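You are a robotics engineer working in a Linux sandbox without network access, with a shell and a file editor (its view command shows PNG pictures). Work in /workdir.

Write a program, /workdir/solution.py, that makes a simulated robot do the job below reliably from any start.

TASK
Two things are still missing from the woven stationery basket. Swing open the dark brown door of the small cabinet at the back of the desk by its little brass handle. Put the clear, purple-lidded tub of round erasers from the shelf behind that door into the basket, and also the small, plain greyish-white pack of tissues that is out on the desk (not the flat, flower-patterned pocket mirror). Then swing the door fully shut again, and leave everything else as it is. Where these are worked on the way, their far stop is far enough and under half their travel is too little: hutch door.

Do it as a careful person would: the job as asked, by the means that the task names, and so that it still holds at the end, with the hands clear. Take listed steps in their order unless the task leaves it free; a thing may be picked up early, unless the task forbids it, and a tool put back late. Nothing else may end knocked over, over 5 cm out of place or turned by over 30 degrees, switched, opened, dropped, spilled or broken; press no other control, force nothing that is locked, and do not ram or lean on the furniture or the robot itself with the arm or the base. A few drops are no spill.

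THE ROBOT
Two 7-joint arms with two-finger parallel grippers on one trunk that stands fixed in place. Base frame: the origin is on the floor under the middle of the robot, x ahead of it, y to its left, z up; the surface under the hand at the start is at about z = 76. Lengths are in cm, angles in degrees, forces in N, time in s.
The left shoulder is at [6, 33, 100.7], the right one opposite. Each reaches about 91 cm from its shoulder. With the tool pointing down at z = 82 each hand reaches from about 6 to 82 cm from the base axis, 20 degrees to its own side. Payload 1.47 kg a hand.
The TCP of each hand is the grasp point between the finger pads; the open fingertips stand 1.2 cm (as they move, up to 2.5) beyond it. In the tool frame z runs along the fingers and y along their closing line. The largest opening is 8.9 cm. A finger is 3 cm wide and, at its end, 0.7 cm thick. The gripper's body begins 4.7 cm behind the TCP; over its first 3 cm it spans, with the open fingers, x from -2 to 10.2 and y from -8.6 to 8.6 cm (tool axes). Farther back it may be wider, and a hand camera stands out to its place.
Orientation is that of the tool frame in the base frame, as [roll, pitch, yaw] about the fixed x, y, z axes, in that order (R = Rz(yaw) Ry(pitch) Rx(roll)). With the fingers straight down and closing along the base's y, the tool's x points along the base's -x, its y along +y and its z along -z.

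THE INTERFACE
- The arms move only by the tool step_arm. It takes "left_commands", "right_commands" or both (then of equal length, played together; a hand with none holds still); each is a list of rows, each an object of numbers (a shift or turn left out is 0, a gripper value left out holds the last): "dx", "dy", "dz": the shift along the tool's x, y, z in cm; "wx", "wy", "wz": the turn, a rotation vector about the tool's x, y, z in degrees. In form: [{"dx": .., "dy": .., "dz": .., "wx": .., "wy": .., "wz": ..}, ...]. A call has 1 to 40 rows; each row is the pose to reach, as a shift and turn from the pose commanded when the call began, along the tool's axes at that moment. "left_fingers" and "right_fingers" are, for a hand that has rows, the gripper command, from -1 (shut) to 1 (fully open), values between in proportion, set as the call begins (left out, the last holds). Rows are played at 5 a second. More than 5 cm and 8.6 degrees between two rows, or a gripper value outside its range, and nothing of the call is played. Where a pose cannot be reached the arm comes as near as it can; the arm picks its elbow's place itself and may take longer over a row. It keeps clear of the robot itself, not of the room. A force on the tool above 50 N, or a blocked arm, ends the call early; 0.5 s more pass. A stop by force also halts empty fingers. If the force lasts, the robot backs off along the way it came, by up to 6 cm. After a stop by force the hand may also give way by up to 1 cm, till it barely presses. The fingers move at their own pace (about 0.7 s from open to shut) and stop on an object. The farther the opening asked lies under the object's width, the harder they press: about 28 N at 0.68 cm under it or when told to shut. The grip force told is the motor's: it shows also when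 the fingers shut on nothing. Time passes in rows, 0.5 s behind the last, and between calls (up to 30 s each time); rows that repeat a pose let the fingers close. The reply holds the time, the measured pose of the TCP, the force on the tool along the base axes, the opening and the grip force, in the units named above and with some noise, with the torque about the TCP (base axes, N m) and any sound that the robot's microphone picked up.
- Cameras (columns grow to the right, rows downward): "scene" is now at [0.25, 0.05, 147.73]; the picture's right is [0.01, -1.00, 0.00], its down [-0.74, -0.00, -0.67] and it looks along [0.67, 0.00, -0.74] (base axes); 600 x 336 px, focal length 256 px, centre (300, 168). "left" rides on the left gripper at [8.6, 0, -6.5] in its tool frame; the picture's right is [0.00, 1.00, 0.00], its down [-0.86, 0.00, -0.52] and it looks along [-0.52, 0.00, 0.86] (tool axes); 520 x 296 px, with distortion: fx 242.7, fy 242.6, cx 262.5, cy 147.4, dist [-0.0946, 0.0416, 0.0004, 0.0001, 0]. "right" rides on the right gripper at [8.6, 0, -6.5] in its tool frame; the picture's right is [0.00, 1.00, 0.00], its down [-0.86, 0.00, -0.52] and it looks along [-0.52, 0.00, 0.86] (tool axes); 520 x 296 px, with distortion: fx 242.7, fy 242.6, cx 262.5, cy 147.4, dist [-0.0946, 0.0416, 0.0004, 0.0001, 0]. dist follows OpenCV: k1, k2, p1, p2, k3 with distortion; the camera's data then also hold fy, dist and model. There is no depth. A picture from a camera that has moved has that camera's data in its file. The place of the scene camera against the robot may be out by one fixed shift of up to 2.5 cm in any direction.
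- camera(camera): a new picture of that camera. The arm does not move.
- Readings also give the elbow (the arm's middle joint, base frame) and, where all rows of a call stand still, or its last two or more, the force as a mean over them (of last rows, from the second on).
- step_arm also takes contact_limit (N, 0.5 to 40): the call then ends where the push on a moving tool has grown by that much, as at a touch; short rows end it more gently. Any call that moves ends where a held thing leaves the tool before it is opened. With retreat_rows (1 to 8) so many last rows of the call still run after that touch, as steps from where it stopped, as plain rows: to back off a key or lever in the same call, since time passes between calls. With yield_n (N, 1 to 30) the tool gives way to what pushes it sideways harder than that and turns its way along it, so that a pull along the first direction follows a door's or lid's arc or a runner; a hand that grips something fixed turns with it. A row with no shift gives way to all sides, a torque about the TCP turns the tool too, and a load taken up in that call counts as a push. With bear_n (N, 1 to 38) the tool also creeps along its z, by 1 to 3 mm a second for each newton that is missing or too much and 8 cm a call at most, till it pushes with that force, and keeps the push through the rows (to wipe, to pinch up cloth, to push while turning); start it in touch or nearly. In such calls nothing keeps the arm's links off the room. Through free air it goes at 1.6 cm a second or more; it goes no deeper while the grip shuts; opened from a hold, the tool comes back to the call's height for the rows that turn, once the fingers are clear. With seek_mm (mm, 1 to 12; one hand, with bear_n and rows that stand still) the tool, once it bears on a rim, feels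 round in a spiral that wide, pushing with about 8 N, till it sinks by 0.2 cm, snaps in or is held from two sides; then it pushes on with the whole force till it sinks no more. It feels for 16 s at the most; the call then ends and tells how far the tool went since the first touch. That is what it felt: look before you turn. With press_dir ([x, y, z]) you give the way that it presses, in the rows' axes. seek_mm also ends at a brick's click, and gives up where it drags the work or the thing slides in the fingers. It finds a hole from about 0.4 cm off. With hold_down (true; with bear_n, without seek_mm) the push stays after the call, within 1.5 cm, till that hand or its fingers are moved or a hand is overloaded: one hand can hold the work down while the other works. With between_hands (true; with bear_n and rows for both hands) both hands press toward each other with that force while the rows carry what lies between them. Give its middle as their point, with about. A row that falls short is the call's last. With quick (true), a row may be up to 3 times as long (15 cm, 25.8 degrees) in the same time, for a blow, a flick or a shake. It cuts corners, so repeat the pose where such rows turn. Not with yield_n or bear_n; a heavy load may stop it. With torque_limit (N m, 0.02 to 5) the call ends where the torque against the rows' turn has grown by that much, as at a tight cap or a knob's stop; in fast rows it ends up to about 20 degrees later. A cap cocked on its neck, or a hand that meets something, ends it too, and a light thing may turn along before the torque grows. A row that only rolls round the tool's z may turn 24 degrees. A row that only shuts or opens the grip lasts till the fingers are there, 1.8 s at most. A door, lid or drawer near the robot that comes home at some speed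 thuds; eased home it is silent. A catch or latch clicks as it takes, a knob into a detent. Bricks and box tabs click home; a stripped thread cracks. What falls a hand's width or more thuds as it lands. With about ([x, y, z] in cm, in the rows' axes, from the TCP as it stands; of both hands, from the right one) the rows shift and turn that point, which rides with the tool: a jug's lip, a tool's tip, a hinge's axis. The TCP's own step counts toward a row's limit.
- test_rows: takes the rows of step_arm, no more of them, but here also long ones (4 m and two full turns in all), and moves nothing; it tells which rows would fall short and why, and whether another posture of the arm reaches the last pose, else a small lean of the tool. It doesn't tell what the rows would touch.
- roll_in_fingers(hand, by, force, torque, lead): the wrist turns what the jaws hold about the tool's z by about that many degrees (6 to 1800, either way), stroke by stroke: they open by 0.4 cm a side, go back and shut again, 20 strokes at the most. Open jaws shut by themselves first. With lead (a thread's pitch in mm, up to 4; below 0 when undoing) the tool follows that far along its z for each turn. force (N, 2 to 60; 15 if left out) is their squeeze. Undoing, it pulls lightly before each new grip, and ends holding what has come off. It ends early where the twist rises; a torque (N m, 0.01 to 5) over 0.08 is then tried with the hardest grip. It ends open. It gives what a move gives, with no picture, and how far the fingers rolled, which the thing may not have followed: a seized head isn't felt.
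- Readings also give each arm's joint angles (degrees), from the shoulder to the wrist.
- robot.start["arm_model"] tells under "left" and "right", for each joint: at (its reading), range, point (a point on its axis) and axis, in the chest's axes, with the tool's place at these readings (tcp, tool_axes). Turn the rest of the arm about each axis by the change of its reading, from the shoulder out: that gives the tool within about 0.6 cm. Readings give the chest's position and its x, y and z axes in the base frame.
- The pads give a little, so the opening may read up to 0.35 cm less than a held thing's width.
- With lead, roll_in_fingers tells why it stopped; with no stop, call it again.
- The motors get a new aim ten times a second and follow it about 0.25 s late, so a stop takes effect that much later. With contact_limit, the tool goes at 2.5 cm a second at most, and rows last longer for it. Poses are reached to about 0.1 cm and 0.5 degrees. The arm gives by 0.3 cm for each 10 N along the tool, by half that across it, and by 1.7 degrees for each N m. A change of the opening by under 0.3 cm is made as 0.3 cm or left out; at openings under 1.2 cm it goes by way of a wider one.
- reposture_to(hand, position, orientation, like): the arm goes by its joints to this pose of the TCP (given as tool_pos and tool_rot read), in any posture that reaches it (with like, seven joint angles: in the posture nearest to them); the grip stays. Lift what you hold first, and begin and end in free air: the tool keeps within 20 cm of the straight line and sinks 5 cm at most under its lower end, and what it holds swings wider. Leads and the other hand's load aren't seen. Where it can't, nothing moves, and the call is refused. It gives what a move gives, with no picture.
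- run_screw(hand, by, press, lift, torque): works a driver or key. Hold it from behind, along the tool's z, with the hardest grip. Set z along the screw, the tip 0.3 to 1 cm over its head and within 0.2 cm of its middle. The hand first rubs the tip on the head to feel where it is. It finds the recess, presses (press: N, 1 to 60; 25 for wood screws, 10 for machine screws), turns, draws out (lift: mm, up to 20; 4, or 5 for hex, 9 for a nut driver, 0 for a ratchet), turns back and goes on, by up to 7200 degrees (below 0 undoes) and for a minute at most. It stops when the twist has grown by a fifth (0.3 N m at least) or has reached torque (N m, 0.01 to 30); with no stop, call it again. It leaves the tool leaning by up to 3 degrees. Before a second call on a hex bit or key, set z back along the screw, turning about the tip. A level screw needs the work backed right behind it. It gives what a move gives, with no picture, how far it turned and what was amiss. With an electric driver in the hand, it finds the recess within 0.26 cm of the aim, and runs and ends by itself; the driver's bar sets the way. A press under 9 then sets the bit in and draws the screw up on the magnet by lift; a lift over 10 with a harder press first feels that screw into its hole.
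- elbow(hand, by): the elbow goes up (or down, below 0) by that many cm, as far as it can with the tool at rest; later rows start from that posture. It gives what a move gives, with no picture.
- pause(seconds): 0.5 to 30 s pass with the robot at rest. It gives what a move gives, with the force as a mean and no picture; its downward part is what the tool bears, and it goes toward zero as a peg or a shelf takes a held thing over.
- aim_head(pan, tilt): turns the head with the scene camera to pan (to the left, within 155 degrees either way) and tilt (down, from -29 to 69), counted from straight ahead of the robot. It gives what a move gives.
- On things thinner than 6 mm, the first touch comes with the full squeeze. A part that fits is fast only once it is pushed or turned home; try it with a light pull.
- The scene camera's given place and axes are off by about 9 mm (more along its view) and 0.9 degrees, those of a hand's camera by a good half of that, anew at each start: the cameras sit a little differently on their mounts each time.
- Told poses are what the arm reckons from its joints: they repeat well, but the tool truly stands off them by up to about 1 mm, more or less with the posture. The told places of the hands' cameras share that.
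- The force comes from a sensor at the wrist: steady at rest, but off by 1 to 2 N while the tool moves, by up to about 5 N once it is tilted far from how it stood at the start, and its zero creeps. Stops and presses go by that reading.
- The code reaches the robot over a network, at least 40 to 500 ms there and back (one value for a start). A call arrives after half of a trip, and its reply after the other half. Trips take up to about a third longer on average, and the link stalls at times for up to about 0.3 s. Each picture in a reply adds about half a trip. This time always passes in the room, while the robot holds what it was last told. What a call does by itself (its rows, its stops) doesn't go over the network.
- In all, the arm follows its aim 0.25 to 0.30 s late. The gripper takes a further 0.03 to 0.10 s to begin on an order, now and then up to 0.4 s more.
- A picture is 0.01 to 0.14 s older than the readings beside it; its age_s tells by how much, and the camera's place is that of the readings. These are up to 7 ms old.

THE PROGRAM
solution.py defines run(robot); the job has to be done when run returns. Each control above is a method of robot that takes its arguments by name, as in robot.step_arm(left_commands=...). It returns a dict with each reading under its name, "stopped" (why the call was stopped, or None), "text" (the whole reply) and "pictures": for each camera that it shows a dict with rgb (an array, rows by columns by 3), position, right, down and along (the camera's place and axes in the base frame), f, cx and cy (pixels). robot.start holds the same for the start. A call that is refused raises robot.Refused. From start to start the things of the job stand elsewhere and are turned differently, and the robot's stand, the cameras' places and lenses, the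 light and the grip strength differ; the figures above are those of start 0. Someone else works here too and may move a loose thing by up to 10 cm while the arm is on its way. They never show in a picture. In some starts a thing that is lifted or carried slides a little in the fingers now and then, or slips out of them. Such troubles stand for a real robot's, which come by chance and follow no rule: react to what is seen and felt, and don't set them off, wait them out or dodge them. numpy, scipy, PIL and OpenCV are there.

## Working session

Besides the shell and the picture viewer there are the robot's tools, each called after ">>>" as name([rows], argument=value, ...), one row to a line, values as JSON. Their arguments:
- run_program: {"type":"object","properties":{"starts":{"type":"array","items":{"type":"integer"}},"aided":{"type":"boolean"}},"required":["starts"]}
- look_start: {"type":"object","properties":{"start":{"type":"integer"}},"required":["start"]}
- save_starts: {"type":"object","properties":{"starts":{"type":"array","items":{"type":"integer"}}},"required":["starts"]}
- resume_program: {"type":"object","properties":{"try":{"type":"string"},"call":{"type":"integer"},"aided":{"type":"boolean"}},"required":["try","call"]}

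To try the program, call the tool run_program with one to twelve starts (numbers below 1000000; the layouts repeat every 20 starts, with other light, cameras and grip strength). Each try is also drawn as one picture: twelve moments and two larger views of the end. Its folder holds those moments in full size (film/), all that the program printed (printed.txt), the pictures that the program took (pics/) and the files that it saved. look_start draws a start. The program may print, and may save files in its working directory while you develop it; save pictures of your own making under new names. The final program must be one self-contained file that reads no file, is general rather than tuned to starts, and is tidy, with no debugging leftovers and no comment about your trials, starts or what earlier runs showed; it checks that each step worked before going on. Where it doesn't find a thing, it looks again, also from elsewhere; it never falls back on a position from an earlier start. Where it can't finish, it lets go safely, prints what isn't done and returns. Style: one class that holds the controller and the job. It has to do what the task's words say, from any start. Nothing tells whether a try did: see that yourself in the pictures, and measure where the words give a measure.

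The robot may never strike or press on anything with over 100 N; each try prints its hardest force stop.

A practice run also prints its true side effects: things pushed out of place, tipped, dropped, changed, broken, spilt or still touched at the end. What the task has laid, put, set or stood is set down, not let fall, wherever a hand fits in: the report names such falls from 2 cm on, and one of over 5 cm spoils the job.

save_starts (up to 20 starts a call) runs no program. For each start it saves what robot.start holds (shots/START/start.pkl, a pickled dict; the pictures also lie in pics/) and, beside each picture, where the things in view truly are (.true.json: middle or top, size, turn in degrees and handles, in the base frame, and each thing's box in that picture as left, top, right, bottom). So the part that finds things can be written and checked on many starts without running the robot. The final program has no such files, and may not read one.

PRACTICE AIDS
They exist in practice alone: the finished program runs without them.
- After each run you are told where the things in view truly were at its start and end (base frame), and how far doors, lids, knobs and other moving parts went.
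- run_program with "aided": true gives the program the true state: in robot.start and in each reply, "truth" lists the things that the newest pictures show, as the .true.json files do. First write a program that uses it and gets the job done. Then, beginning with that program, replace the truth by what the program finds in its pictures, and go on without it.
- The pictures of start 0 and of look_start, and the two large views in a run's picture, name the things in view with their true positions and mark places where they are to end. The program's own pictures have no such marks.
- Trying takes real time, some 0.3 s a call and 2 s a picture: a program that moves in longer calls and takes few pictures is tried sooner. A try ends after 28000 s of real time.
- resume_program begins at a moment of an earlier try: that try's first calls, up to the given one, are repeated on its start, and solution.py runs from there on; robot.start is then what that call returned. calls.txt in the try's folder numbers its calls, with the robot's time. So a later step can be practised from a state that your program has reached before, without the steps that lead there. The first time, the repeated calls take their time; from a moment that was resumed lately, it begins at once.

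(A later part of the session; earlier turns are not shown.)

```bash
cd /workdir && ls dev dev/s && wc -l dev/s/*.py && cat dev/build.sh && cat dev/s/a_head.py
```

```text
dev:
build.sh
cal.py
dog.py
e1.py
e2.py
e3.py
e4.py
e5.py
e6.py
e7.py
e8.py
ikexp.py
ikm.py
lib.py
o.py
offs.pkl
ov.py
parts
plan1.py
plan2.py
s
sheet.py
sol.py
t0.py
t1.py
t2.py
t3.py
v1.py
v2.py

dev/s:
a_head.py
b_things.py
c_job.py
  359 dev/s/a_head.py
   88 dev/s/b_things.py
  661 dev/s/c_job.py
 1108 total
#!/bin/bash
# build.sh [dev-suffix-file]
cd /workdir; cat dev/s/a_head.py dev/s/b_things.py dev/s/c_job.py > dev/sol.py
if [ -n "$1" ]; then cat dev/sol.py "$@" > solution.py; else cp dev/sol.py solution.py; fi
python3 -m py_compile solution.py
"""Opens the hutch, puts the eraser tub and the tissue pack into the basket and shuts the hutch.

Lengths are in cm, angles in degrees and forces in N, in the robot's base frame. The pose of a
thing is (x, y, z, yaw); the pose of a tool is a position and a rotation matrix.
"""
import itertools
from collections import namedtuple

import cv2
import numpy as np
from scipy import ndimage
from scipy.optimize import least_squares, minimize
from scipy.spatial.transform import Rotation

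DESK = 76.0
UP = np.array([0.0, 0.0, 1.0])
SIDE = {'left': 1, 'right': -1}
ARM_RADIUS = 4.6
CAMERA_PLACE = np.array([8.6, 0.0, -6.5])
CAMERA_AXIS = np.array([-0.516, 0.0, 0.856])


# ---------------------------------------------------------------- geometry

def wrap(angle):
    return (angle + 180) % 360 - 180


def spin(yaw):
    return Rotation.from_euler('z', yaw, degrees=True).as_matrix()


def heading(yaw):
    return spin(yaw)[:, 0]


def direction(vector):
    return np.degrees(np.arctan2(vector[1], vector[0]))


def apart(a, b):
    """Distance in plan view."""
    return np.linalg.norm(np.asarray(a)[..., :2] - np.asarray(b)[..., :2], axis=-1)


def tool(yaw, pitch, roll=0):
    """Tool axes with the fingers along yaw, pitched down; without roll the camera is on top."""
    return Rotation.from_euler('ZYZ', [yaw + 180, -90 - pitch, roll], degrees=True).as_matrix()


def grid(*values):
    """All combinations of the given values or arrays of values, one to a row."""
    return np.stack(np.meshgrid(*values, indexing='ij'), -1).reshape(-1, len(values)).astype(float)


def span(middle, reach, step):
    return middle + step * np.arange(-round(reach / step), round(reach / step) + 1)


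def ring(radius, z, count=32):
    angle = np.linspace(0, 2 * np.pi, count, endpoint=False)
    return np.c_[radius * np.cos(angle), radius * np.sin(angle), np.full(count, z)]


def rounded_box(size, radius):
    """Points on a box that hangs under the origin."""
    signs = grid([-1, 1], [-1, 1], [-1, 1])
    ball = grid([0, 1], [0, 1], [0, 1])[1:]
    ball *= radius / np.linalg.norm(ball, axis=1, keepdims=True)
    corners = signs[:, None] * (np.array(size) / 2 - radius + ball)
    return corners.reshape(-1, 3) - UP * size[2] / 2


def placed(points, pose):
    """Points of a thing in the base frame, for one pose or for an array of poses."""
    pose = np.asarray(pose, float)
    return pose[..., None, :3] + np.atleast_2d(points) @ np.swapaxes(spin(pose[..., 3]), -1, -2)


def local(points, pose):
    return (np.asarray(points)[..., :3] - pose[:3]) @ spin(pose[3])


def box_distance(points, low, high):
    outside = np.maximum(np.subtract(low, points), np.subtract(points, high))
    return np.linalg.norm(np.maximum(outside, 0), axis=-1) + np.minimum(outside.max(-1), 0)


def turn_between(first, second):
    """The turn from one set of axes to another, as a rotation vector in the first."""
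    return Rotation.from_matrix(first.T @ second).as_rotvec(degrees=True)


def interpolate(way, step, turn):
    """Tool poses after the first of way, at most step cm and turn degrees apart."""
    poses = []
    for (start, axes), (end, end_axes) in zip(way, way[1:]):
        rotation = turn_between(axes, end_axes)
        count = int(max(np.linalg.norm(end - start) / step, np.linalg.norm(rotation) / turn)) + 1
        poses += [(start + (end - start) * share, axes @ cv2.Rodrigues(np.radians(rotation) * share)[0])
                  for share in np.arange(1, count + 1) / count]
    return poses


def rows(start, poses):
    """Tool poses as the rows of a call that begins at the pose start."""
    position, axes = start
    return [dict(zip(('dx', 'dy', 'dz', 'wx', 'wy', 'wz'),
                     np.r_[(end - position) @ axes, turn_between(axes, end_axes)].tolist()))
            for end, end_axes in poses]


# ---------------------------------------------------------------- arms

Chain = namedtuple('Chain', 'side zero limits points axes tcp tool')


def chain_of(start, hand):
    model, chest = start['arm_model'][hand], np.array(start['chest position'])
    axes = np.array(model['axis'], float)
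    return Chain(SIDE[hand], np.array(model['at']), np.array(model['range']), model['point'] + chest,
                 axes / np.linalg.norm(axes, axis=1, keepdims=True), model['tcp'] + chest,
                 Rotation.from_matrix(np.transpose(model['tool_axes'])).as_matrix())


def forward(chain, joints):
    """The tool's position and axes, and for each joint a point on its axis and that axis."""
    turn, shift, points, axes = np.eye(3), np.zeros(3), [], []
    for point, axis, angle in zip(chain.points, chain.axes, np.radians(joints - chain.zero)):
        points.append(turn @ point + shift)
        axes.append(turn @ axis)
        step = cv2.Rodrigues(axis * angle)[0]
        shift, turn = shift + turn @ (point - step @ point), turn @ step
    return turn @ chain.tcp + shift, turn @ chain.tool, np.array(points), np.array(axes)


def misfit(chain, joints, position, axes):
    """What the tool lacks to a pose, and how that changes with the joints (per degree)."""
    tcp, tool_axes, points, lines = forward(chain, joints)
    error = np.r_[position - tcp, 20 * cv2.Rodrigues(axes @ tool_axes.T)[0][:, 0]]
    return error, np.radians(np.vstack([np.cross(lines, tcp - points).T, 20 * lines.T]))


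def slack(chain, joints):
    """At least 1 where the joints keep well off their limits, a straight elbow and a straight wrist."""
    joints = np.atleast_2d(joints)
    limits = np.minimum(joints - chain.limits[:, 0], chain.limits[:, 1] - joints).min()
    return min(limits / 9, (joints[:, 3].min() - 26) / 8, joints[:, 5].min() / 15)


def posture(chain, position, axes):
    """The joints that reach a pose with the elbow up and the wrist bent forward, or None."""
    joints = np.array([-chain.side * direction(position - 25 * axes[:, 2] - chain.points[0]), 0, 0, 110, 0, 60, 0])
    for _ in range(2):
        fit = least_squares(lambda q: np.append(misfit(chain, q, position, axes)[0], 0.01 * q[2]), joints,
                            method='lm', max_nfev=300)
        joints = wrap(fit.x)
        if joints[5] > 0:
            return joints if fit.cost < 0.01 and slack(chain, joints) > 0.5 else None
        joints += [0, 0, 0, 0, 180, -2 * joints[5], 180]
    return None


def rehearse(chain, joints, way):
    """The joints along a way as the robot will pick them (by their least motion), or None."""
    path = []
    for position, axes in interpolate([forward(chain, joints)[:2], *way], 2, 4):
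        for _ in range(3):
            error, rate = misfit(chain, joints, position, axes)
            joints = joints + rate.T @ np.linalg.solve(rate @ rate.T + 1e-4 * np.eye(6), error)
        if np.linalg.norm(error) > 0.3:
            return None
        path.append(joints)


def gripper_points(opening):
    """Points on the edges of the fingers, the gripper's body and its camera, in the tool's axes."""
    half = opening / 2
    profile = np.array([(1.5, half + 0.7, 2.2), (1.5, half + 1.45, 1.3), (1.5, half + 1.6, -2.3), (1.5, 7.5, -5.2),
                        (1.5, 7.5, -7), (3.75, 5.3, -9), (3.75, 5.3, -17)])
    edge = np.linspace(profile[:-1], profile[1:], 5).reshape(-1, 1, 3)
    return np.vstack([(edge * grid([-1, 1], [-1, 1], [1])).reshape(-1, 3),
                      grid([5, 10.2], [-2.2, 2.2], [-5, -8]), grid([-5.8], [-2, 2], [-7.5, -11.5])])


def arm_points(chain, joints):
    """The middles of balls of ARM_RADIUS that cover the wrist and the forearm."""
    tcp, axes, points, lines = forward(chain, joints)
    back = lines[4] * np.sign(lines[4] @ (points[3] - points[4]))
    crank = chain.side * lines[5]
    wrist = points[4] + np.array([0 * back, 6 * crank, 5 * crank + 10 * back, 20 * back])
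    return np.vstack([wrist, tcp - 24.7 * axes[:, 2]])


# ---------------------------------------------------------------- pictures

# The image holds the logarithms of red, green and blue, so that differences between its pixels
# depend neither on the exposure nor on the colour cast.
View = namedtuple('View', 'image position axes lens')


def project(view, points):
    """Pixels of points, as column + 1j * row."""
    pixel = (points - view.position) @ view.axes @ view.lens.T
    return (pixel[..., 0] + 1j * pixel[..., 1]) / np.maximum(pixel[..., 2], 1.0)


def rays(view, pixels):
    """Lines of sight through pixels, in the camera's axes."""
    pixels = np.asarray(pixels)
    return np.stack([pixels.real, pixels.imag, np.ones(pixels.shape)], -1) @ np.linalg.inv(view.lens).T


def at_height(view, sights, z):
    """Where lines of sight meet the level z."""
    sights = sights @ view.axes.T
    return view.position + sights * (z - view.position[2]) / np.minimum(sights[..., 2:], -1e-3)


def sample(image, pixels):
    return ndimage.map_coordinates(image, [pixels.imag, pixels.real], order=1, mode='nearest')


def colours(view, points):
    pixels = project(view, points)
    return np.stack([sample(view.image[..., channel], pixels) for channel in range(3)], -1)


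def tints(view, points):
    """Red and blue against green."""
    colour = colours(view, points)
    return colour[..., [0, 2]] - colour[..., [1]]


def undistorted(picture):
    lens = np.array([[picture['f'], 0, picture['cx']],
                     [0, picture.get('fy', picture['f']), picture['cy']], [0, 0, 1]], float)
    rgb = np.asarray(picture['rgb'], np.float32)
    if 'dist' in picture:
        rgb = cv2.undistort(rgb, lens, np.array(picture['dist'], float))
    axes = np.column_stack([picture['right'], picture['down'], picture['along']])
    return View(np.log(rgb + 10), np.array(picture['position'], float), axes, lens)


def remounted(view, offset):
    """The view with its camera shifted and turned by offset, in the camera's own axes."""
    turn = Rotation.from_rotvec(offset[3:], degrees=True).as_matrix()
    return view._replace(position=view.position + view.axes @ offset[:3], axes=view.axes @ turn)


def features(view):
    """Lines of sight to the details of a picture, and their descriptions."""
    grey = 255 * np.exp(0.6 * (view.image.mean(2) - np.log(266)))
    grey = cv2.resize(grey.astype(np.uint8), None, fx=2, fy=2, interpolation=cv2.INTER_CUBIC)
    points, codes = cv2.SIFT_create(2000, contrastThreshold=0.02).detectAndCompute(grey, None)
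    if len(points) < 2:
        raise RuntimeError('a picture shows no detail')
    pixels = np.array([complex(*point.pt) for point in points]) / 2 - (0.375 + 0.375j)
    return rays(view, pixels), np.sqrt(codes / codes.sum(1, keepdims=True))


def matched(first, second):
    """The places of the features that two sets have in common, in each of them."""
    if min(len(first[0]), len(second[0])) < 2:
        return first[0][:0], second[0][:0]
    good = [best for best, runner_up in cv2.BFMatcher().knnMatch(first[1], second[1], k=2)
            if best.distance < 0.8 * runner_up.distance]
    return first[0][[match.queryIdx for match in good]], second[0][[match.trainIdx for match in good]]


def mount_offset(views):
    """How a hand's camera sits on its mount, and how many matched features agree with that."""
    found = [features(view) for view in views]
    pairs = [(i, j, *matched(found[i], found[j])) for i, j in itertools.combinations(range(len(views)), 2)]

    def epipolar_errors(offset):
        moved = [remounted(view, offset) for view in views]
        errors = []
        for i, j, first, second in pairs:
            base = moved[j].position - moved[i].position
            line_i = np.cross(base, second @ moved[j].axes.T) @ moved[i].axes
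            line_j = np.cross(base, first @ moved[i].axes.T) @ moved[j].axes
            scale = np.sqrt((line_i[:, :2] ** 2 + line_j[:, :2] ** 2).sum(1))
            errors.append(views[i].lens[0, 0] * (line_i * first).sum(1) / scale)
        return np.concatenate(errors)

    offset = np.zeros(6)
    for noise in (3, 1, 0.4):
        offset = least_squares(lambda x, noise=noise: np.r_[epipolar_errors(x), noise * x], offset,
                               loss='cauchy', f_scale=noise).x
    return offset, int((abs(epipolar_errors(offset)) < 1).sum())


# A solid shape is a convex cloud of points that stands out, in its mix of the three colours, against
# what is round it. Any other is a line of points with the side that stands out on its right.
Shape = namedtuple('Shape', 'points solid mix')


def outlines(view, shape, poses, count=64):
    """Pixels along the shape's outline at each pose, and the normals there towards the darker side."""
    rims = pixels = project(view, placed(shape.points, poses))
    if shape.solid:
        clouds = np.stack([pixels.real, pixels.imag], -1).astype(np.float32)
        shares = np.arange(count) / count
        rims = np.empty((len(poses), count), complex)
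        for rim, cloud, points in zip(rims, clouds, pixels):
            corners = cv2.convexHull(cloud, returnPoints=False)[:, 0]
            loop = points[np.append(corners, corners[0])]
            run = np.append(0, np.cumsum(abs(np.diff(loop))))
            rim[:] = np.interp(shares * run[-1], run, loop)
    along = np.gradient(rims, axis=1)
    return rims, -1j * along / np.maximum(abs(along), 1e-9)


def mixed(views, shape):
    return [view._replace(image=view.image @ np.float32(shape.mix)) for view in views]


def contrast(views, shape, poses, gap, gain=1.0):
    """How clearly the shape's outline shows at each pose (1 at best), sampled gap cm to either side."""
    total = np.zeros(len(poses))
    for view in views:
        rims, normals = outlines(view, shape, poses)
        distance = np.linalg.norm(poses[:, :3] - view.position, axis=1, keepdims=True)
        normals *= np.maximum(1.0, gap * view.lens[0, 0] / distance)
        step = sample(view.image, rims - normals) - sample(view.image, rims + normals)
        total += np.tanh(gain * step).mean(1)
    return total / len(views)


def refine(views, shape, pose, free, gap):
    """Moves the coordinates listed in free till the outline fits best; returns the contrast and the pose."""
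    pose, free = np.array(pose, float), list(free)
    unit = np.array([1, 1, 1, 50 / np.abs(shape.points[:, :2]).max()])[free]
    bounds = np.c_[pose[free] - 6 * gap * unit, pose[free] + 6 * gap * unit]

    def cost(values, width, gain):
        pose[free] = values
        return -contrast(views, shape, pose[None], width, gain)[0]

    for width, gain in ((gap, 1), (gap / 2, 1), (gap / 4, 0.6), (gap / 10, 0.4)):
        simplex = pose[free] + np.vstack([0 * unit, np.diag(unit) * max(width, 0.15)])
        pose[free] = minimize(cost, simplex[0], (width, gain), 'Nelder-Mead', bounds=bounds,
                              options={'initial_simplex': simplex, 'xatol': width / 5, 'fatol': 1.0}).x
    return contrast(views, shape, pose[None], gap / 2)[0], pose


def search(views, shape, poses, free, gap, keep=4):
    """The best fits, as (contrast, pose) with the best first, from the most promising distinct poses."""
    views = mixed(views, shape)
    scores = contrast(views, shape, poses, gap)
    fits = []
    while len(fits) < keep and len(poses):
        best = poses[scores.argmax()]
        fits.append(refine(views, shape, best, free, gap))
        other = (np.linalg.norm(poses[:, :3] - best[:3], axis=1) > 3 * gap) | (abs(poses[:, 3] - best[3]) > 35)
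        poses, scores = poses[other], scores[other]
    return sorted(fits, key=lambda fit: -fit[0])
```

```bash
cd /workdir && cat dev/s/b_things.py
```

```text
def changes(before, after):
    """Places just above the desk where two pictures from the same camera pose differ, largest first."""
    difference = cv2.GaussianBlur(after.image - before.image, (0, 0), 1)
    difference -= cv2.blur(difference, (61, 61))
    mask = ndimage.binary_opening(abs(difference).max(2) > 0.22, np.ones((3, 3)))
    mask = ndimage.binary_closing(mask, iterations=2)
    _, _, stats, middles = cv2.connectedComponentsWithStats(mask.astype(np.uint8))
    order = [k for k in 1 + np.argsort(-stats[1:, cv2.CC_STAT_AREA]) if stats[k, cv2.CC_STAT_AREA] >= 30]
    return at_height(after, rays(after, middles[order] @ (1, 1j)), DESK + 3)


def free_room(view, places):
    """How far each of the places on the desk is from the nearest thing in the picture."""
    grey = cv2.GaussianBlur(view.image.mean(2), (0, 0), 1)
    edges = cv2.morphologyEx(grey, cv2.MORPH_GRADIENT, np.ones((3, 3), np.uint8)) > 0.22
    things = at_height(view, rays(view, np.argwhere(edges) @ (1j, 1)), DESK)
    return np.array([apart(things, place).min(initial=99) for place in places])


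# ---------------------------------------------------------------- the things of the job

# The hutch's origin is on the door's hinge, level with the handle; x points into it, y to the left.
DOOR_WIDTH = 27.5
HANDLE = np.array([-2.8, -21.3, 0.0])
SHELF = -13.7
HUTCH_BOXES = [((0, 0, -31), (26, 1.4, 11.3)), ((0, -51, -31), (26, -DOOR_WIDTH, 11.3)),
               ((-0.5, -51, 9.7), (26, 2, 11.3)), ((1.5, -DOOR_WIDTH, -31), (26, 0, SHELF))]
DOOR_BOX = ((0, -DOOR_WIDTH, -15), (1.5, 0, 9.6))
FRAME = Shape(np.vstack([grid([0], [-DOOR_WIDTH], np.linspace(-14, 9, 24)),
                         grid([0], np.linspace(0.5 - DOOR_WIDTH, -0.5, 24), [9.85]),
                         grid([0], [0], np.linspace(9, -14, 24))]), False, (0, 0, 0.8))
BAR = Shape(np.vstack([ring(0.25, -3.1, 12), ring(0.25, 3.1, 12)])[:, [0, 2, 1]], True, (0, 1, 0))

# The basket's origin is on the desk under its middle; x points to the notebooks that lean in it.
BASKET = Shape(np.vstack([ring(19.3, 8.5), ring(17, 0)]), True, (0, 3, -2))
BASKET_FLOOR, FLOOR_RADIUS, RIM_RADIUS, RIM_HEIGHT = 1.0, 16.0, 19.7, 9.8

# A stance is a way to rest, with the origin on top; the fingers close along y, from wide to tight.
Stance = namedtuple('Stance', 'shape height wide tight yaws')
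Thing = namedtuple('Thing', 'name purple stances')
LID = Shape(np.vstack([ring(2.5, 0), ring(2.5, -0.9)]), True, (0, -1, 2.5))
TUB_ON_SIDE = np.vstack([ring(2.5, 3.8), ring(2.5, 2.9), ring(1.7, -3.5)])[:, ::-1] - 2.4 * UP
HALF_TURN = np.arange(0, 180, 30)
TUB = Thing('eraser tub', (0.06, 1.0), [
    Stance(LID, 7.6, 5.0, 4.4, [0]),
    Stance(Shape(TUB_ON_SIDE, True, (2, 0, 1.5)), 4.8, 4.8, 3.8, np.arange(0, 360, 30))])
PACK = Thing('tissue pack', (-0.08, 0.06), [
    Stance(Shape(rounded_box((2.2, 5.2, 7.5), 0.5), True, (0, 0, 2.5)), 7.5, 5.2, 4.25, HALF_TURN),
    Stance(Shape(rounded_box((7.5, 5.2, 2.2), 0.5), True, (0, 0, 2.5)), 2.2, 5.2, 4.25, HALF_TURN),
    Stance(Shape(rounded_box((7.5, 2.2, 5.2), 0.5), True, (0, 0, 2.5)), 5.2, 2.2, 1.5, HALF_TURN)])


def purpleness(view, pose):
    top = tints(view, placed(ring(0.7, 0, 8), pose))
    desk = tints(view, pose[:3] * (1, 1, 0) + ring(7, DESK))
    return np.median(top.mean(1)) - np.median(desk.mean(1))


def looks_like(thing, view, pose):
    return thing.purple[0] < purpleness(view, pose) < thing.purple[1]


def basket_spots(view, basket):
    """Poses, in the basket's frame, for the tub on its bare floor and for the pack on its flat blue pad."""
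    cell = 0.2
    side = span(0, 18, cell)
    cells = grid(side, side, [BASKET_FLOOR])
    points = placed(cells, basket).reshape(len(side), len(side), 3)
    wicker = np.median(tints(view, placed(ring(18, 9)[8:25], basket)), 0)
    tint = cv2.GaussianBlur(tints(view, points), (0, 0), 1.2) - wicker
    floor = ((apart(cells, (0, 0)) < FLOOR_RADIUS) & (cells[:, 0] < 4)).reshape(tint.shape[:2])

    bare = ndimage.binary_closing(floor & (abs(tint) < (0.13, 0.2)).all(2))
    room = ndimage.distance_transform_edt(bare) * cell
    tub = cells[ndimage.gaussian_filter(room, 1).argmax()]
    spots = {TUB.name: np.append(tub, direction(tub))} if room.max() > 1.8 else {}

    room = ndimage.distance_transform_edt((abs(tint - (-0.48, 0.4)) < 0.2).all(2)) * cell
    if (room * floor).max() > 1.3:
        pad = cells[(room * floor).argmax()]
        yaw = direction(tub - pad)
        near = cells[apart(cells, pad) < 2]
        lines = near[:, None, :2] + np.outer(span(0, 1.6, 0.8), heading(yaw + 90)[:2])
        room = ndimage.map_coordinates(room, np.moveaxis(lines - side[0], -1, 0) / cell, order=1)
        spots[PACK.name] = np.append(near[room.min(1).argmax()], yaw)
    return spots
```

```bash
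cd /workdir && sed -n 1,340p dev/s/c_job.py
```

```text
# ---------------------------------------------------------------- the job

HOVER = DESK + 24
SHELF_OPENING = 5.7
Load = namedtuple('Load', 'stance hang')
CALIBRATION_VIEWS = ((0, 59, 0, 34), (10, 60, -65, 38), (-12, 48, 15, 42), (-18, 60, 70, 40), (12, 72, 115, 38))


class BasketJob:
    def __init__(self, robot):
        self.robot = robot
        self.failures = (RuntimeError, robot.Refused)
        self.state = dict(robot.start)
        self.chains = {hand: chain_of(robot.start, hand) for hand in SIDE}
        self.mounts = {}
        self.head_shift = np.zeros(3)
        self.loads = dict.fromkeys(SIDE)
        self.exits = {hand: [] for hand in SIDE}
        self.hutch = self.handle = self.door_hand = self.basket = None
        self.door_angle = 0.0
        self.marks = self.spots = self.overview = None
        self.standing = []
        self.grasp_yaw = 120

    # ------------------------------------------------------------ readings and pictures

    def call(self, control, **arguments):
        reply = getattr(self.robot, control)(**arguments)
        self.state.update(reply)
        return reply

    def pose(self, hand):
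        axes = Rotation.from_euler('xyz', self.state[hand + '_tool_rot'], degrees=True).as_matrix()
        return np.array(self.state[hand + '_tool_pos'], float), axes

    def joints(self, hand):
        return np.array(self.state[hand + '_joint angles'], float)

    def force(self, hand):
        return np.array(self.state[hand + '_force'], float)

    def shoulder(self, hand):
        return self.chains[hand].points[0]

    def look(self, hand):
        picture = self.call('camera', camera=hand)['pictures'][hand]
        return remounted(undistorted(picture), self.mounts.get(hand, np.zeros(6)))

    def look_out(self, pan=0, tilt=45):
        """A picture from the head, with both arms out of the way."""
        for hand in SIDE:
            self.park(hand)
        if np.abs(np.subtract(self.state['head pan, tilt'], (pan, tilt))).max() > 0.6:
            self.call('aim_head', pan=pan, tilt=tilt)
        view = undistorted(self.call('camera', camera='scene')['pictures']['scene'])
        return view._replace(position=view.position + self.head_shift)

    # ------------------------------------------------------------ moving

    def play(self, hand, start, poses, opening=None, touch=None):
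        """One call of rows; tells why it was stopped, or None."""
        arguments = {hand + '_commands': rows(start, poses)}
        if opening is not None:
            arguments[hand + '_fingers'] = min(opening / 4.45 - 1, 1.0)
        if touch is not None:
            arguments['contact_limit'] = touch
        return self.call('step_arm', **arguments)['stopped']

    def set_fingers(self, hand, opening):
        self.play(hand, self.pose(hand), [self.pose(hand)], opening)

    def move(self, hand, way, step=4.5, opening=None, touch=None):
        """Takes the tool through the poses of way; with touch, tells whether it met something first."""
        for _ in range(20):
            start = self.pose(hand)
            poses = interpolate([start, *way], step, 8)
            stopped = self.play(hand, start, poses[:40], opening, touch)
            self.check_load(hand)
            if stopped and touch and 'as much as was asked' in stopped:
                return True
            if stopped and 'left the tool' not in stopped:
                raise RuntimeError(f'the {hand} arm was stopped: {stopped}')
            position, axes = self.pose(hand)
            off = [np.linalg.norm(end - position) + np.linalg.norm(turn_between(axes, end_axes)) / 5
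                   for end, end_axes in poses[:40]]
            if not stopped and off[-1] > 1.2:
                break
            way = poses[(int(np.argmin(off)) if stopped else len(off) - 1) + 1:]
            if not way:
                return False
        raise RuntimeError(f'the {hand} arm fell short of its goal')

    def travel(self, hand, position, axes, opening=None):
        """Goes through free air by the joints, so that the wrist never has to flip over."""
        chain = self.chains[hand]
        goal = posture(chain, position, axes)
        if goal is None:
            raise RuntimeError(f'a pose is out of reach of the {hand} arm')
        for hops in range(int(abs(goal - self.joints(hand)).max() / 110) + 1, 0, -1):
            start = self.joints(hand)
            stride = (goal - start) / hops
            path = np.linspace(start, start + stride, int(abs(stride).max() / 5) + 2)[1:]
            way = [forward(chain, joints)[:2] for joints in path]
            self.move(hand, way if hops > 1 else [*way[:-1], (position, axes)], opening=opening)
            if abs(self.joints(hand)[2]) > 20:
                self.call('elbow', hand=hand, by=20)

    def withdraw(self, hand):
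        """Leaves a tight place by the way that was noted on entering it."""
        while self.exits[hand]:
            self.move(hand, self.exits[hand][:1], step=2.5)
            self.exits[hand].pop(0)

    def park(self, hand):
        self.withdraw(hand)
        position = self.shoulder(hand) + (22, 13 * SIDE[hand], 15)
        if np.linalg.norm(self.pose(hand)[0] - position) > 0.5:
            self.travel(hand, position, tool(30 * SIDE[hand], 90, 90 * SIDE[hand]), opening=8.9)
            self.call('elbow', hand=hand, by=20)

    def gaps(self, points):
        """How far points are from the desk, the trunk, the hutch with its door, the basket and what stands about."""
        inside = local(points, self.hutch)
        gaps = [points[..., 2] - DESK, box_distance(points, (-15, -14, 0), (8, 14, 140))]
        gaps += [box_distance(inside, *box) for box in HUTCH_BOXES]
        gaps.append(box_distance(inside @ spin(-self.door_angle), *DOOR_BOX))
        inside = local(points, self.basket)
        radius, height = apart(inside, (0, 0)), inside[..., 2]
        wall = np.maximum(radius - RIM_RADIUS, FLOOR_RADIUS + 0.17 * height - radius)
        gaps.append(np.maximum(wall, height - RIM_HEIGHT))
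        gaps.append(np.max([5.2 + 0.35 * height - inside[..., 0], height - 28, radius - 23], 0))
        gaps += [np.maximum(apart(points, top) - 3, points[..., 2] - top[2]) for top in self.standing]
        return np.min(gaps, 0)

    def gripper_clearance(self, poses, opening):
        points = gripper_points(opening)
        return self.gaps(np.array([position + points @ axes.T for position, axes in poses])).min()

    def arm_clearance(self, hand, path):
        return self.gaps(np.array([arm_points(self.chains[hand], joints) for joints in path])).min() - ARM_RADIUS

    # ------------------------------------------------------------ holding

    def holds(self, hand):
        return self.state[hand + '_gripper_force'] > 2.5

    def grip(self, hand, stance, tight, hang):
        self.set_fingers(hand, tight)
        if self.holds(hand) and self.state[hand + '_gripper_force'] < 7:
            self.set_fingers(hand, tight - 0.35)
        if not self.holds(hand):
            raise RuntimeError('the fingers shut on nothing')
        self.loads[hand] = Load(stance, hang)

    def check_load(self, hand):
        if self.loads[hand] is not None and not self.holds(hand):
            self.loads[hand] = None
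            raise RuntimeError(f'the {hand} hand lost what it held')

    def set_down(self, hand, position, axes):
        """Lowers the load till it rests, near the given tool position, then lets go and rises."""
        self.exits[hand] = [(np.append(position[:2], HOVER), axes)]
        if self.move(hand, [(position + 4 * UP, axes)], step=1.5, touch=6):
            raise RuntimeError('something is in the way of setting down')
        if not self.move(hand, [(position - 2.5 * UP, axes)], step=0.18, touch=4):
            raise RuntimeError('nothing takes the load where it was to be set down')
        self.release(hand)
        self.move(hand, [(self.pose(hand)[0] + 6.5 * UP, axes)], step=1.2)
        self.withdraw(hand)

    def release(self, hand):
        load, self.loads[hand] = self.loads[hand], None
        self.set_fingers(hand, load.stance.wide + 1.1)

    def recover(self):
        """After a failed step: puts down whatever is held and gets both arms clear."""
        for hand in SIDE:
            if self.loads[hand] is not None:
                try:
                    self.withdraw(hand)
                    self.set_on_desk(hand)
                except self.failures:
                    self.lower_in_place(hand)
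            elif self.holds(hand):
                self.set_fingers(hand, self.state[hand + '_grip_width'] + 3)
            self.park(hand)

    def lower_in_place(self, hand):
        if self.loads[hand] is not None:
            position, axes = self.pose(hand)
            self.exits[hand].insert(0, (position, axes))
            self.move(hand, [(np.append(position[:2], DESK + 2), axes)], step=0.3, touch=4)
            self.release(hand)

    # ------------------------------------------------------------ getting to know the desk

    def survey(self):
        """Finds the hutch and the basket, and calibrates the cameras of the hands that will work."""
        for pan in (0, 25, -25):
            view = self.look_out(pan)
            self.hutch, self.basket = self.spot_hutch(view), self.spot_basket(view)
            if self.hutch is not None and self.basket is not None:
                break
        else:
            raise RuntimeError('the hutch and the basket are not both in sight')
        self.handle = HANDLE
        self.door_hand = 'left' if placed(HANDLE, self.hutch)[0, 1] > -8 else 'right'
        self.map_basket(self.calibrate('right'))
        self.park('right')
        if self.door_hand == 'left':
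            self.calibrate('left')
            self.park('left')
        self.measure_hutch()

    @staticmethod
    def spot_hutch(view):
        poses = grid(span(88, 20, 4), span(15, 55, 1), span(DESK + 31, 8, 1), [0])
        for score, hutch in search([view], FRAME, poses, (0, 1, 2), 0.8, 3):
            bars = np.append(placed(HANDLE, hutch), 0) + grid([0], span(0, 2, 0.3), span(0, 2, 0.3), [0])
            if score > 0.4 and search([view], BAR, bars, (1, 2), 0.3, 1)[0][0] > 0.35:
                return hutch
        return None

    @staticmethod
    def spot_basket(view):
        """The ring of wicker that has the most colourful inside."""
        fits = search([view], BASKET, grid(span(62, 24, 1.5), span(-10, 55, 1.5), [DESK], [0]), (0, 1), 1.5)
        inside = grid(span(0, 10, 1), span(0, 10, 1), [2])
        merits = [score * tints(view, placed(inside, pose)).std(0).mean() for score, pose in fits]
        return fits[np.argmax(merits)][1] if max(merits) > 0.015 else None

    def calibrate(self, hand):
        """Learns how the hand's camera sits from views of the basket; returns the view from straight above."""
        side = SIDE[hand]
        target = placed((-5, 10 if hand == 'left' else -5, 2), self.basket)[0]
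        for _ in range(2):
            self.mounts.pop(hand, None)
            views = []
            for yaw, pitch, roll, distance in CALIBRATION_VIEWS:
                axes = tool(direction(target - self.shoulder(hand)) + side * yaw, pitch, side * roll)
                position = target - axes @ (CAMERA_PLACE + distance * CAMERA_AXIS)
                if posture(self.chains[hand], position, axes) is not None:
                    self.travel(hand, position, axes)
                    views.append(self.look(hand))
            if len(views) >= 3:
                self.mounts[hand], agreeing = mount_offset(views)
                if agreeing > 300:
                    return remounted(views[0], self.mounts[hand])
        raise RuntimeError(f'the {hand} camera could not be calibrated')

    def map_basket(self, view):
        """Notes the free spots in the basket, and marks on its floor to follow it by."""
        poses = self.basket + grid(span(0, 12, 1.5), span(0, 12, 1.5), [0], [0])
        self.basket = search([view], BASKET, poses, (0, 1), 1.5, 2)[0][1]
        self.spots = basket_spots(view, self.basket)
        sights, codes = features(view)
        points = local(at_height(view, sights, DESK + BASKET_FLOOR + 0.5), self.basket)
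        low = (apart(points, (0, 0)) < FLOOR_RADIUS) & (points[:, 0] < 7)
        self.marks = points[low, :2], codes[low]

    def follow_basket(self, view):
        """Updates the basket's pose from the marks on its floor; tells whether they were seen."""
        sights, codes = features(view)
        marks, seen = matched(self.marks, (at_height(view, sights, DESK + BASKET_FLOOR + 0.5)[:, :2], codes))
        if len(marks) < 12:
            return False
        fit, good = cv2.estimateAffinePartial2D(np.float32(marks), np.float32(seen), ransacReprojThreshold=0.4)
        if fit is None or good.sum() < 12 or abs(np.hypot(*fit[:, 0]) - 1) > 0.05:
            return False
        good, yaw = good[:, 0] > 0, direction(fit[:, 0])
        self.basket = np.r_[(seen[good] - marks[good] @ spin(yaw)[:2, :2].T).mean(0), DESK, yaw]
        return True

    # ------------------------------------------------------------ the door

    def open_angle(self):
        return 97 if self.door_hand == 'left' else 85

    def handle_at(self, angle):
        """The pose of the handle with the door swung open by angle."""
        door = self.hutch - (0, 0, 0, angle)
        return np.append(placed(self.handle, door), door[3])

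    def handle_grip(self, angle):
        """The tool's pose on the handle. The bar pivots between the pads, so the tool turns less than the door."""
        first = direction(self.handle_at(0)[:3] - self.shoulder(self.door_hand)) - 10
        last = self.hutch[3] + 52 - self.open_angle()
        axes = tool(first + (last - first) * angle / self.open_angle(), 0, 90)
        return self.handle_at(angle)[:3] - 0.8 * axes[:, 2], axes

    def door_way(self):
        """Poses that lead to the handle: far off, near and raised for a look, just before it, and on it."""
        position, axes = self.handle_grip(self.door_angle)
        near = position - 13 * axes[:, 2]
        return [(near - 12 * heading(self.hutch[3]) + 2 * UP, axes), (near + 7 * UP, axes),
                (position - 5 * axes[:, 2], axes), (position, axes)]

    def measure_hutch(self):
        """Fits the hutch's frame and the handle to views from the hand; that also corrects the head's camera."""
        hand, rough = self.door_hand, self.hutch
        axes = tool(rough[3] - 38, 0, 90)
        aside = placed((0, -DOOR_WIDTH / 2, 5), rough)[0] - axes @ (CAMERA_PLACE + 38 * CAMERA_AXIS)
        views = []
        for position, axes in ((aside, axes), self.door_way()[0]):
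            self.travel(hand, position, axes)
            views.append(self.look(hand))
        poses = rough + grid(span(0, 5, 1), span(0, 5, 1), span(0, 5, 1), [0])
        score, self.hutch = search(views, FRAME, poses, (0, 1, 2, 3), 0.8, 3)[0]
        if score < 0.35:
            raise RuntimeError('the hand does not see the frame of the hutch')
        self.head_shift += (self.hutch - rough)[:3]
        self.exits[hand] = self.door_way()[:1]
        self.move(hand, self.door_way()[1:2], opening=4.4)
        poses = self.handle_at(0) + grid([0], span(0, 3, 0.3), span(0, 3, 0.2), [0])
        score, bar = search([self.look(hand)], BAR, poses, (1, 2), 0.25, 2)[0]
        if score < 0.25:
            raise RuntimeError('the hand does not see the handle')
        self.handle = local(bar, self.hutch)

    def sight_door(self):
        """Brings the hand before the handle and reads the door's angle off it."""
        hand = self.door_hand
        for _ in range(3):
            far, near = self.door_way()[:2]
            if not self.exits[hand]:
                self.travel(hand, *far, opening=4.4)
            self.exits[hand] = [far]
            self.move(hand, [near], opening=4.4)
            angles = np.arange(-2, 102, 0.1)
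            poses = np.array([self.handle_at(angle) for angle in angles])
            scores = contrast(mixed([self.look(hand)], BAR), BAR, poses, 0.15) - 0.004 * abs(angles - self.door_angle)
            expected = self.door_angle
            if scores.max() > 0.25:
                self.door_angle = angles[scores.argmax()]
            if abs(self.door_angle - expected) < 5:
                return
            self.withdraw(hand)
        raise RuntimeError('the handle does not stay where it is seen')
```

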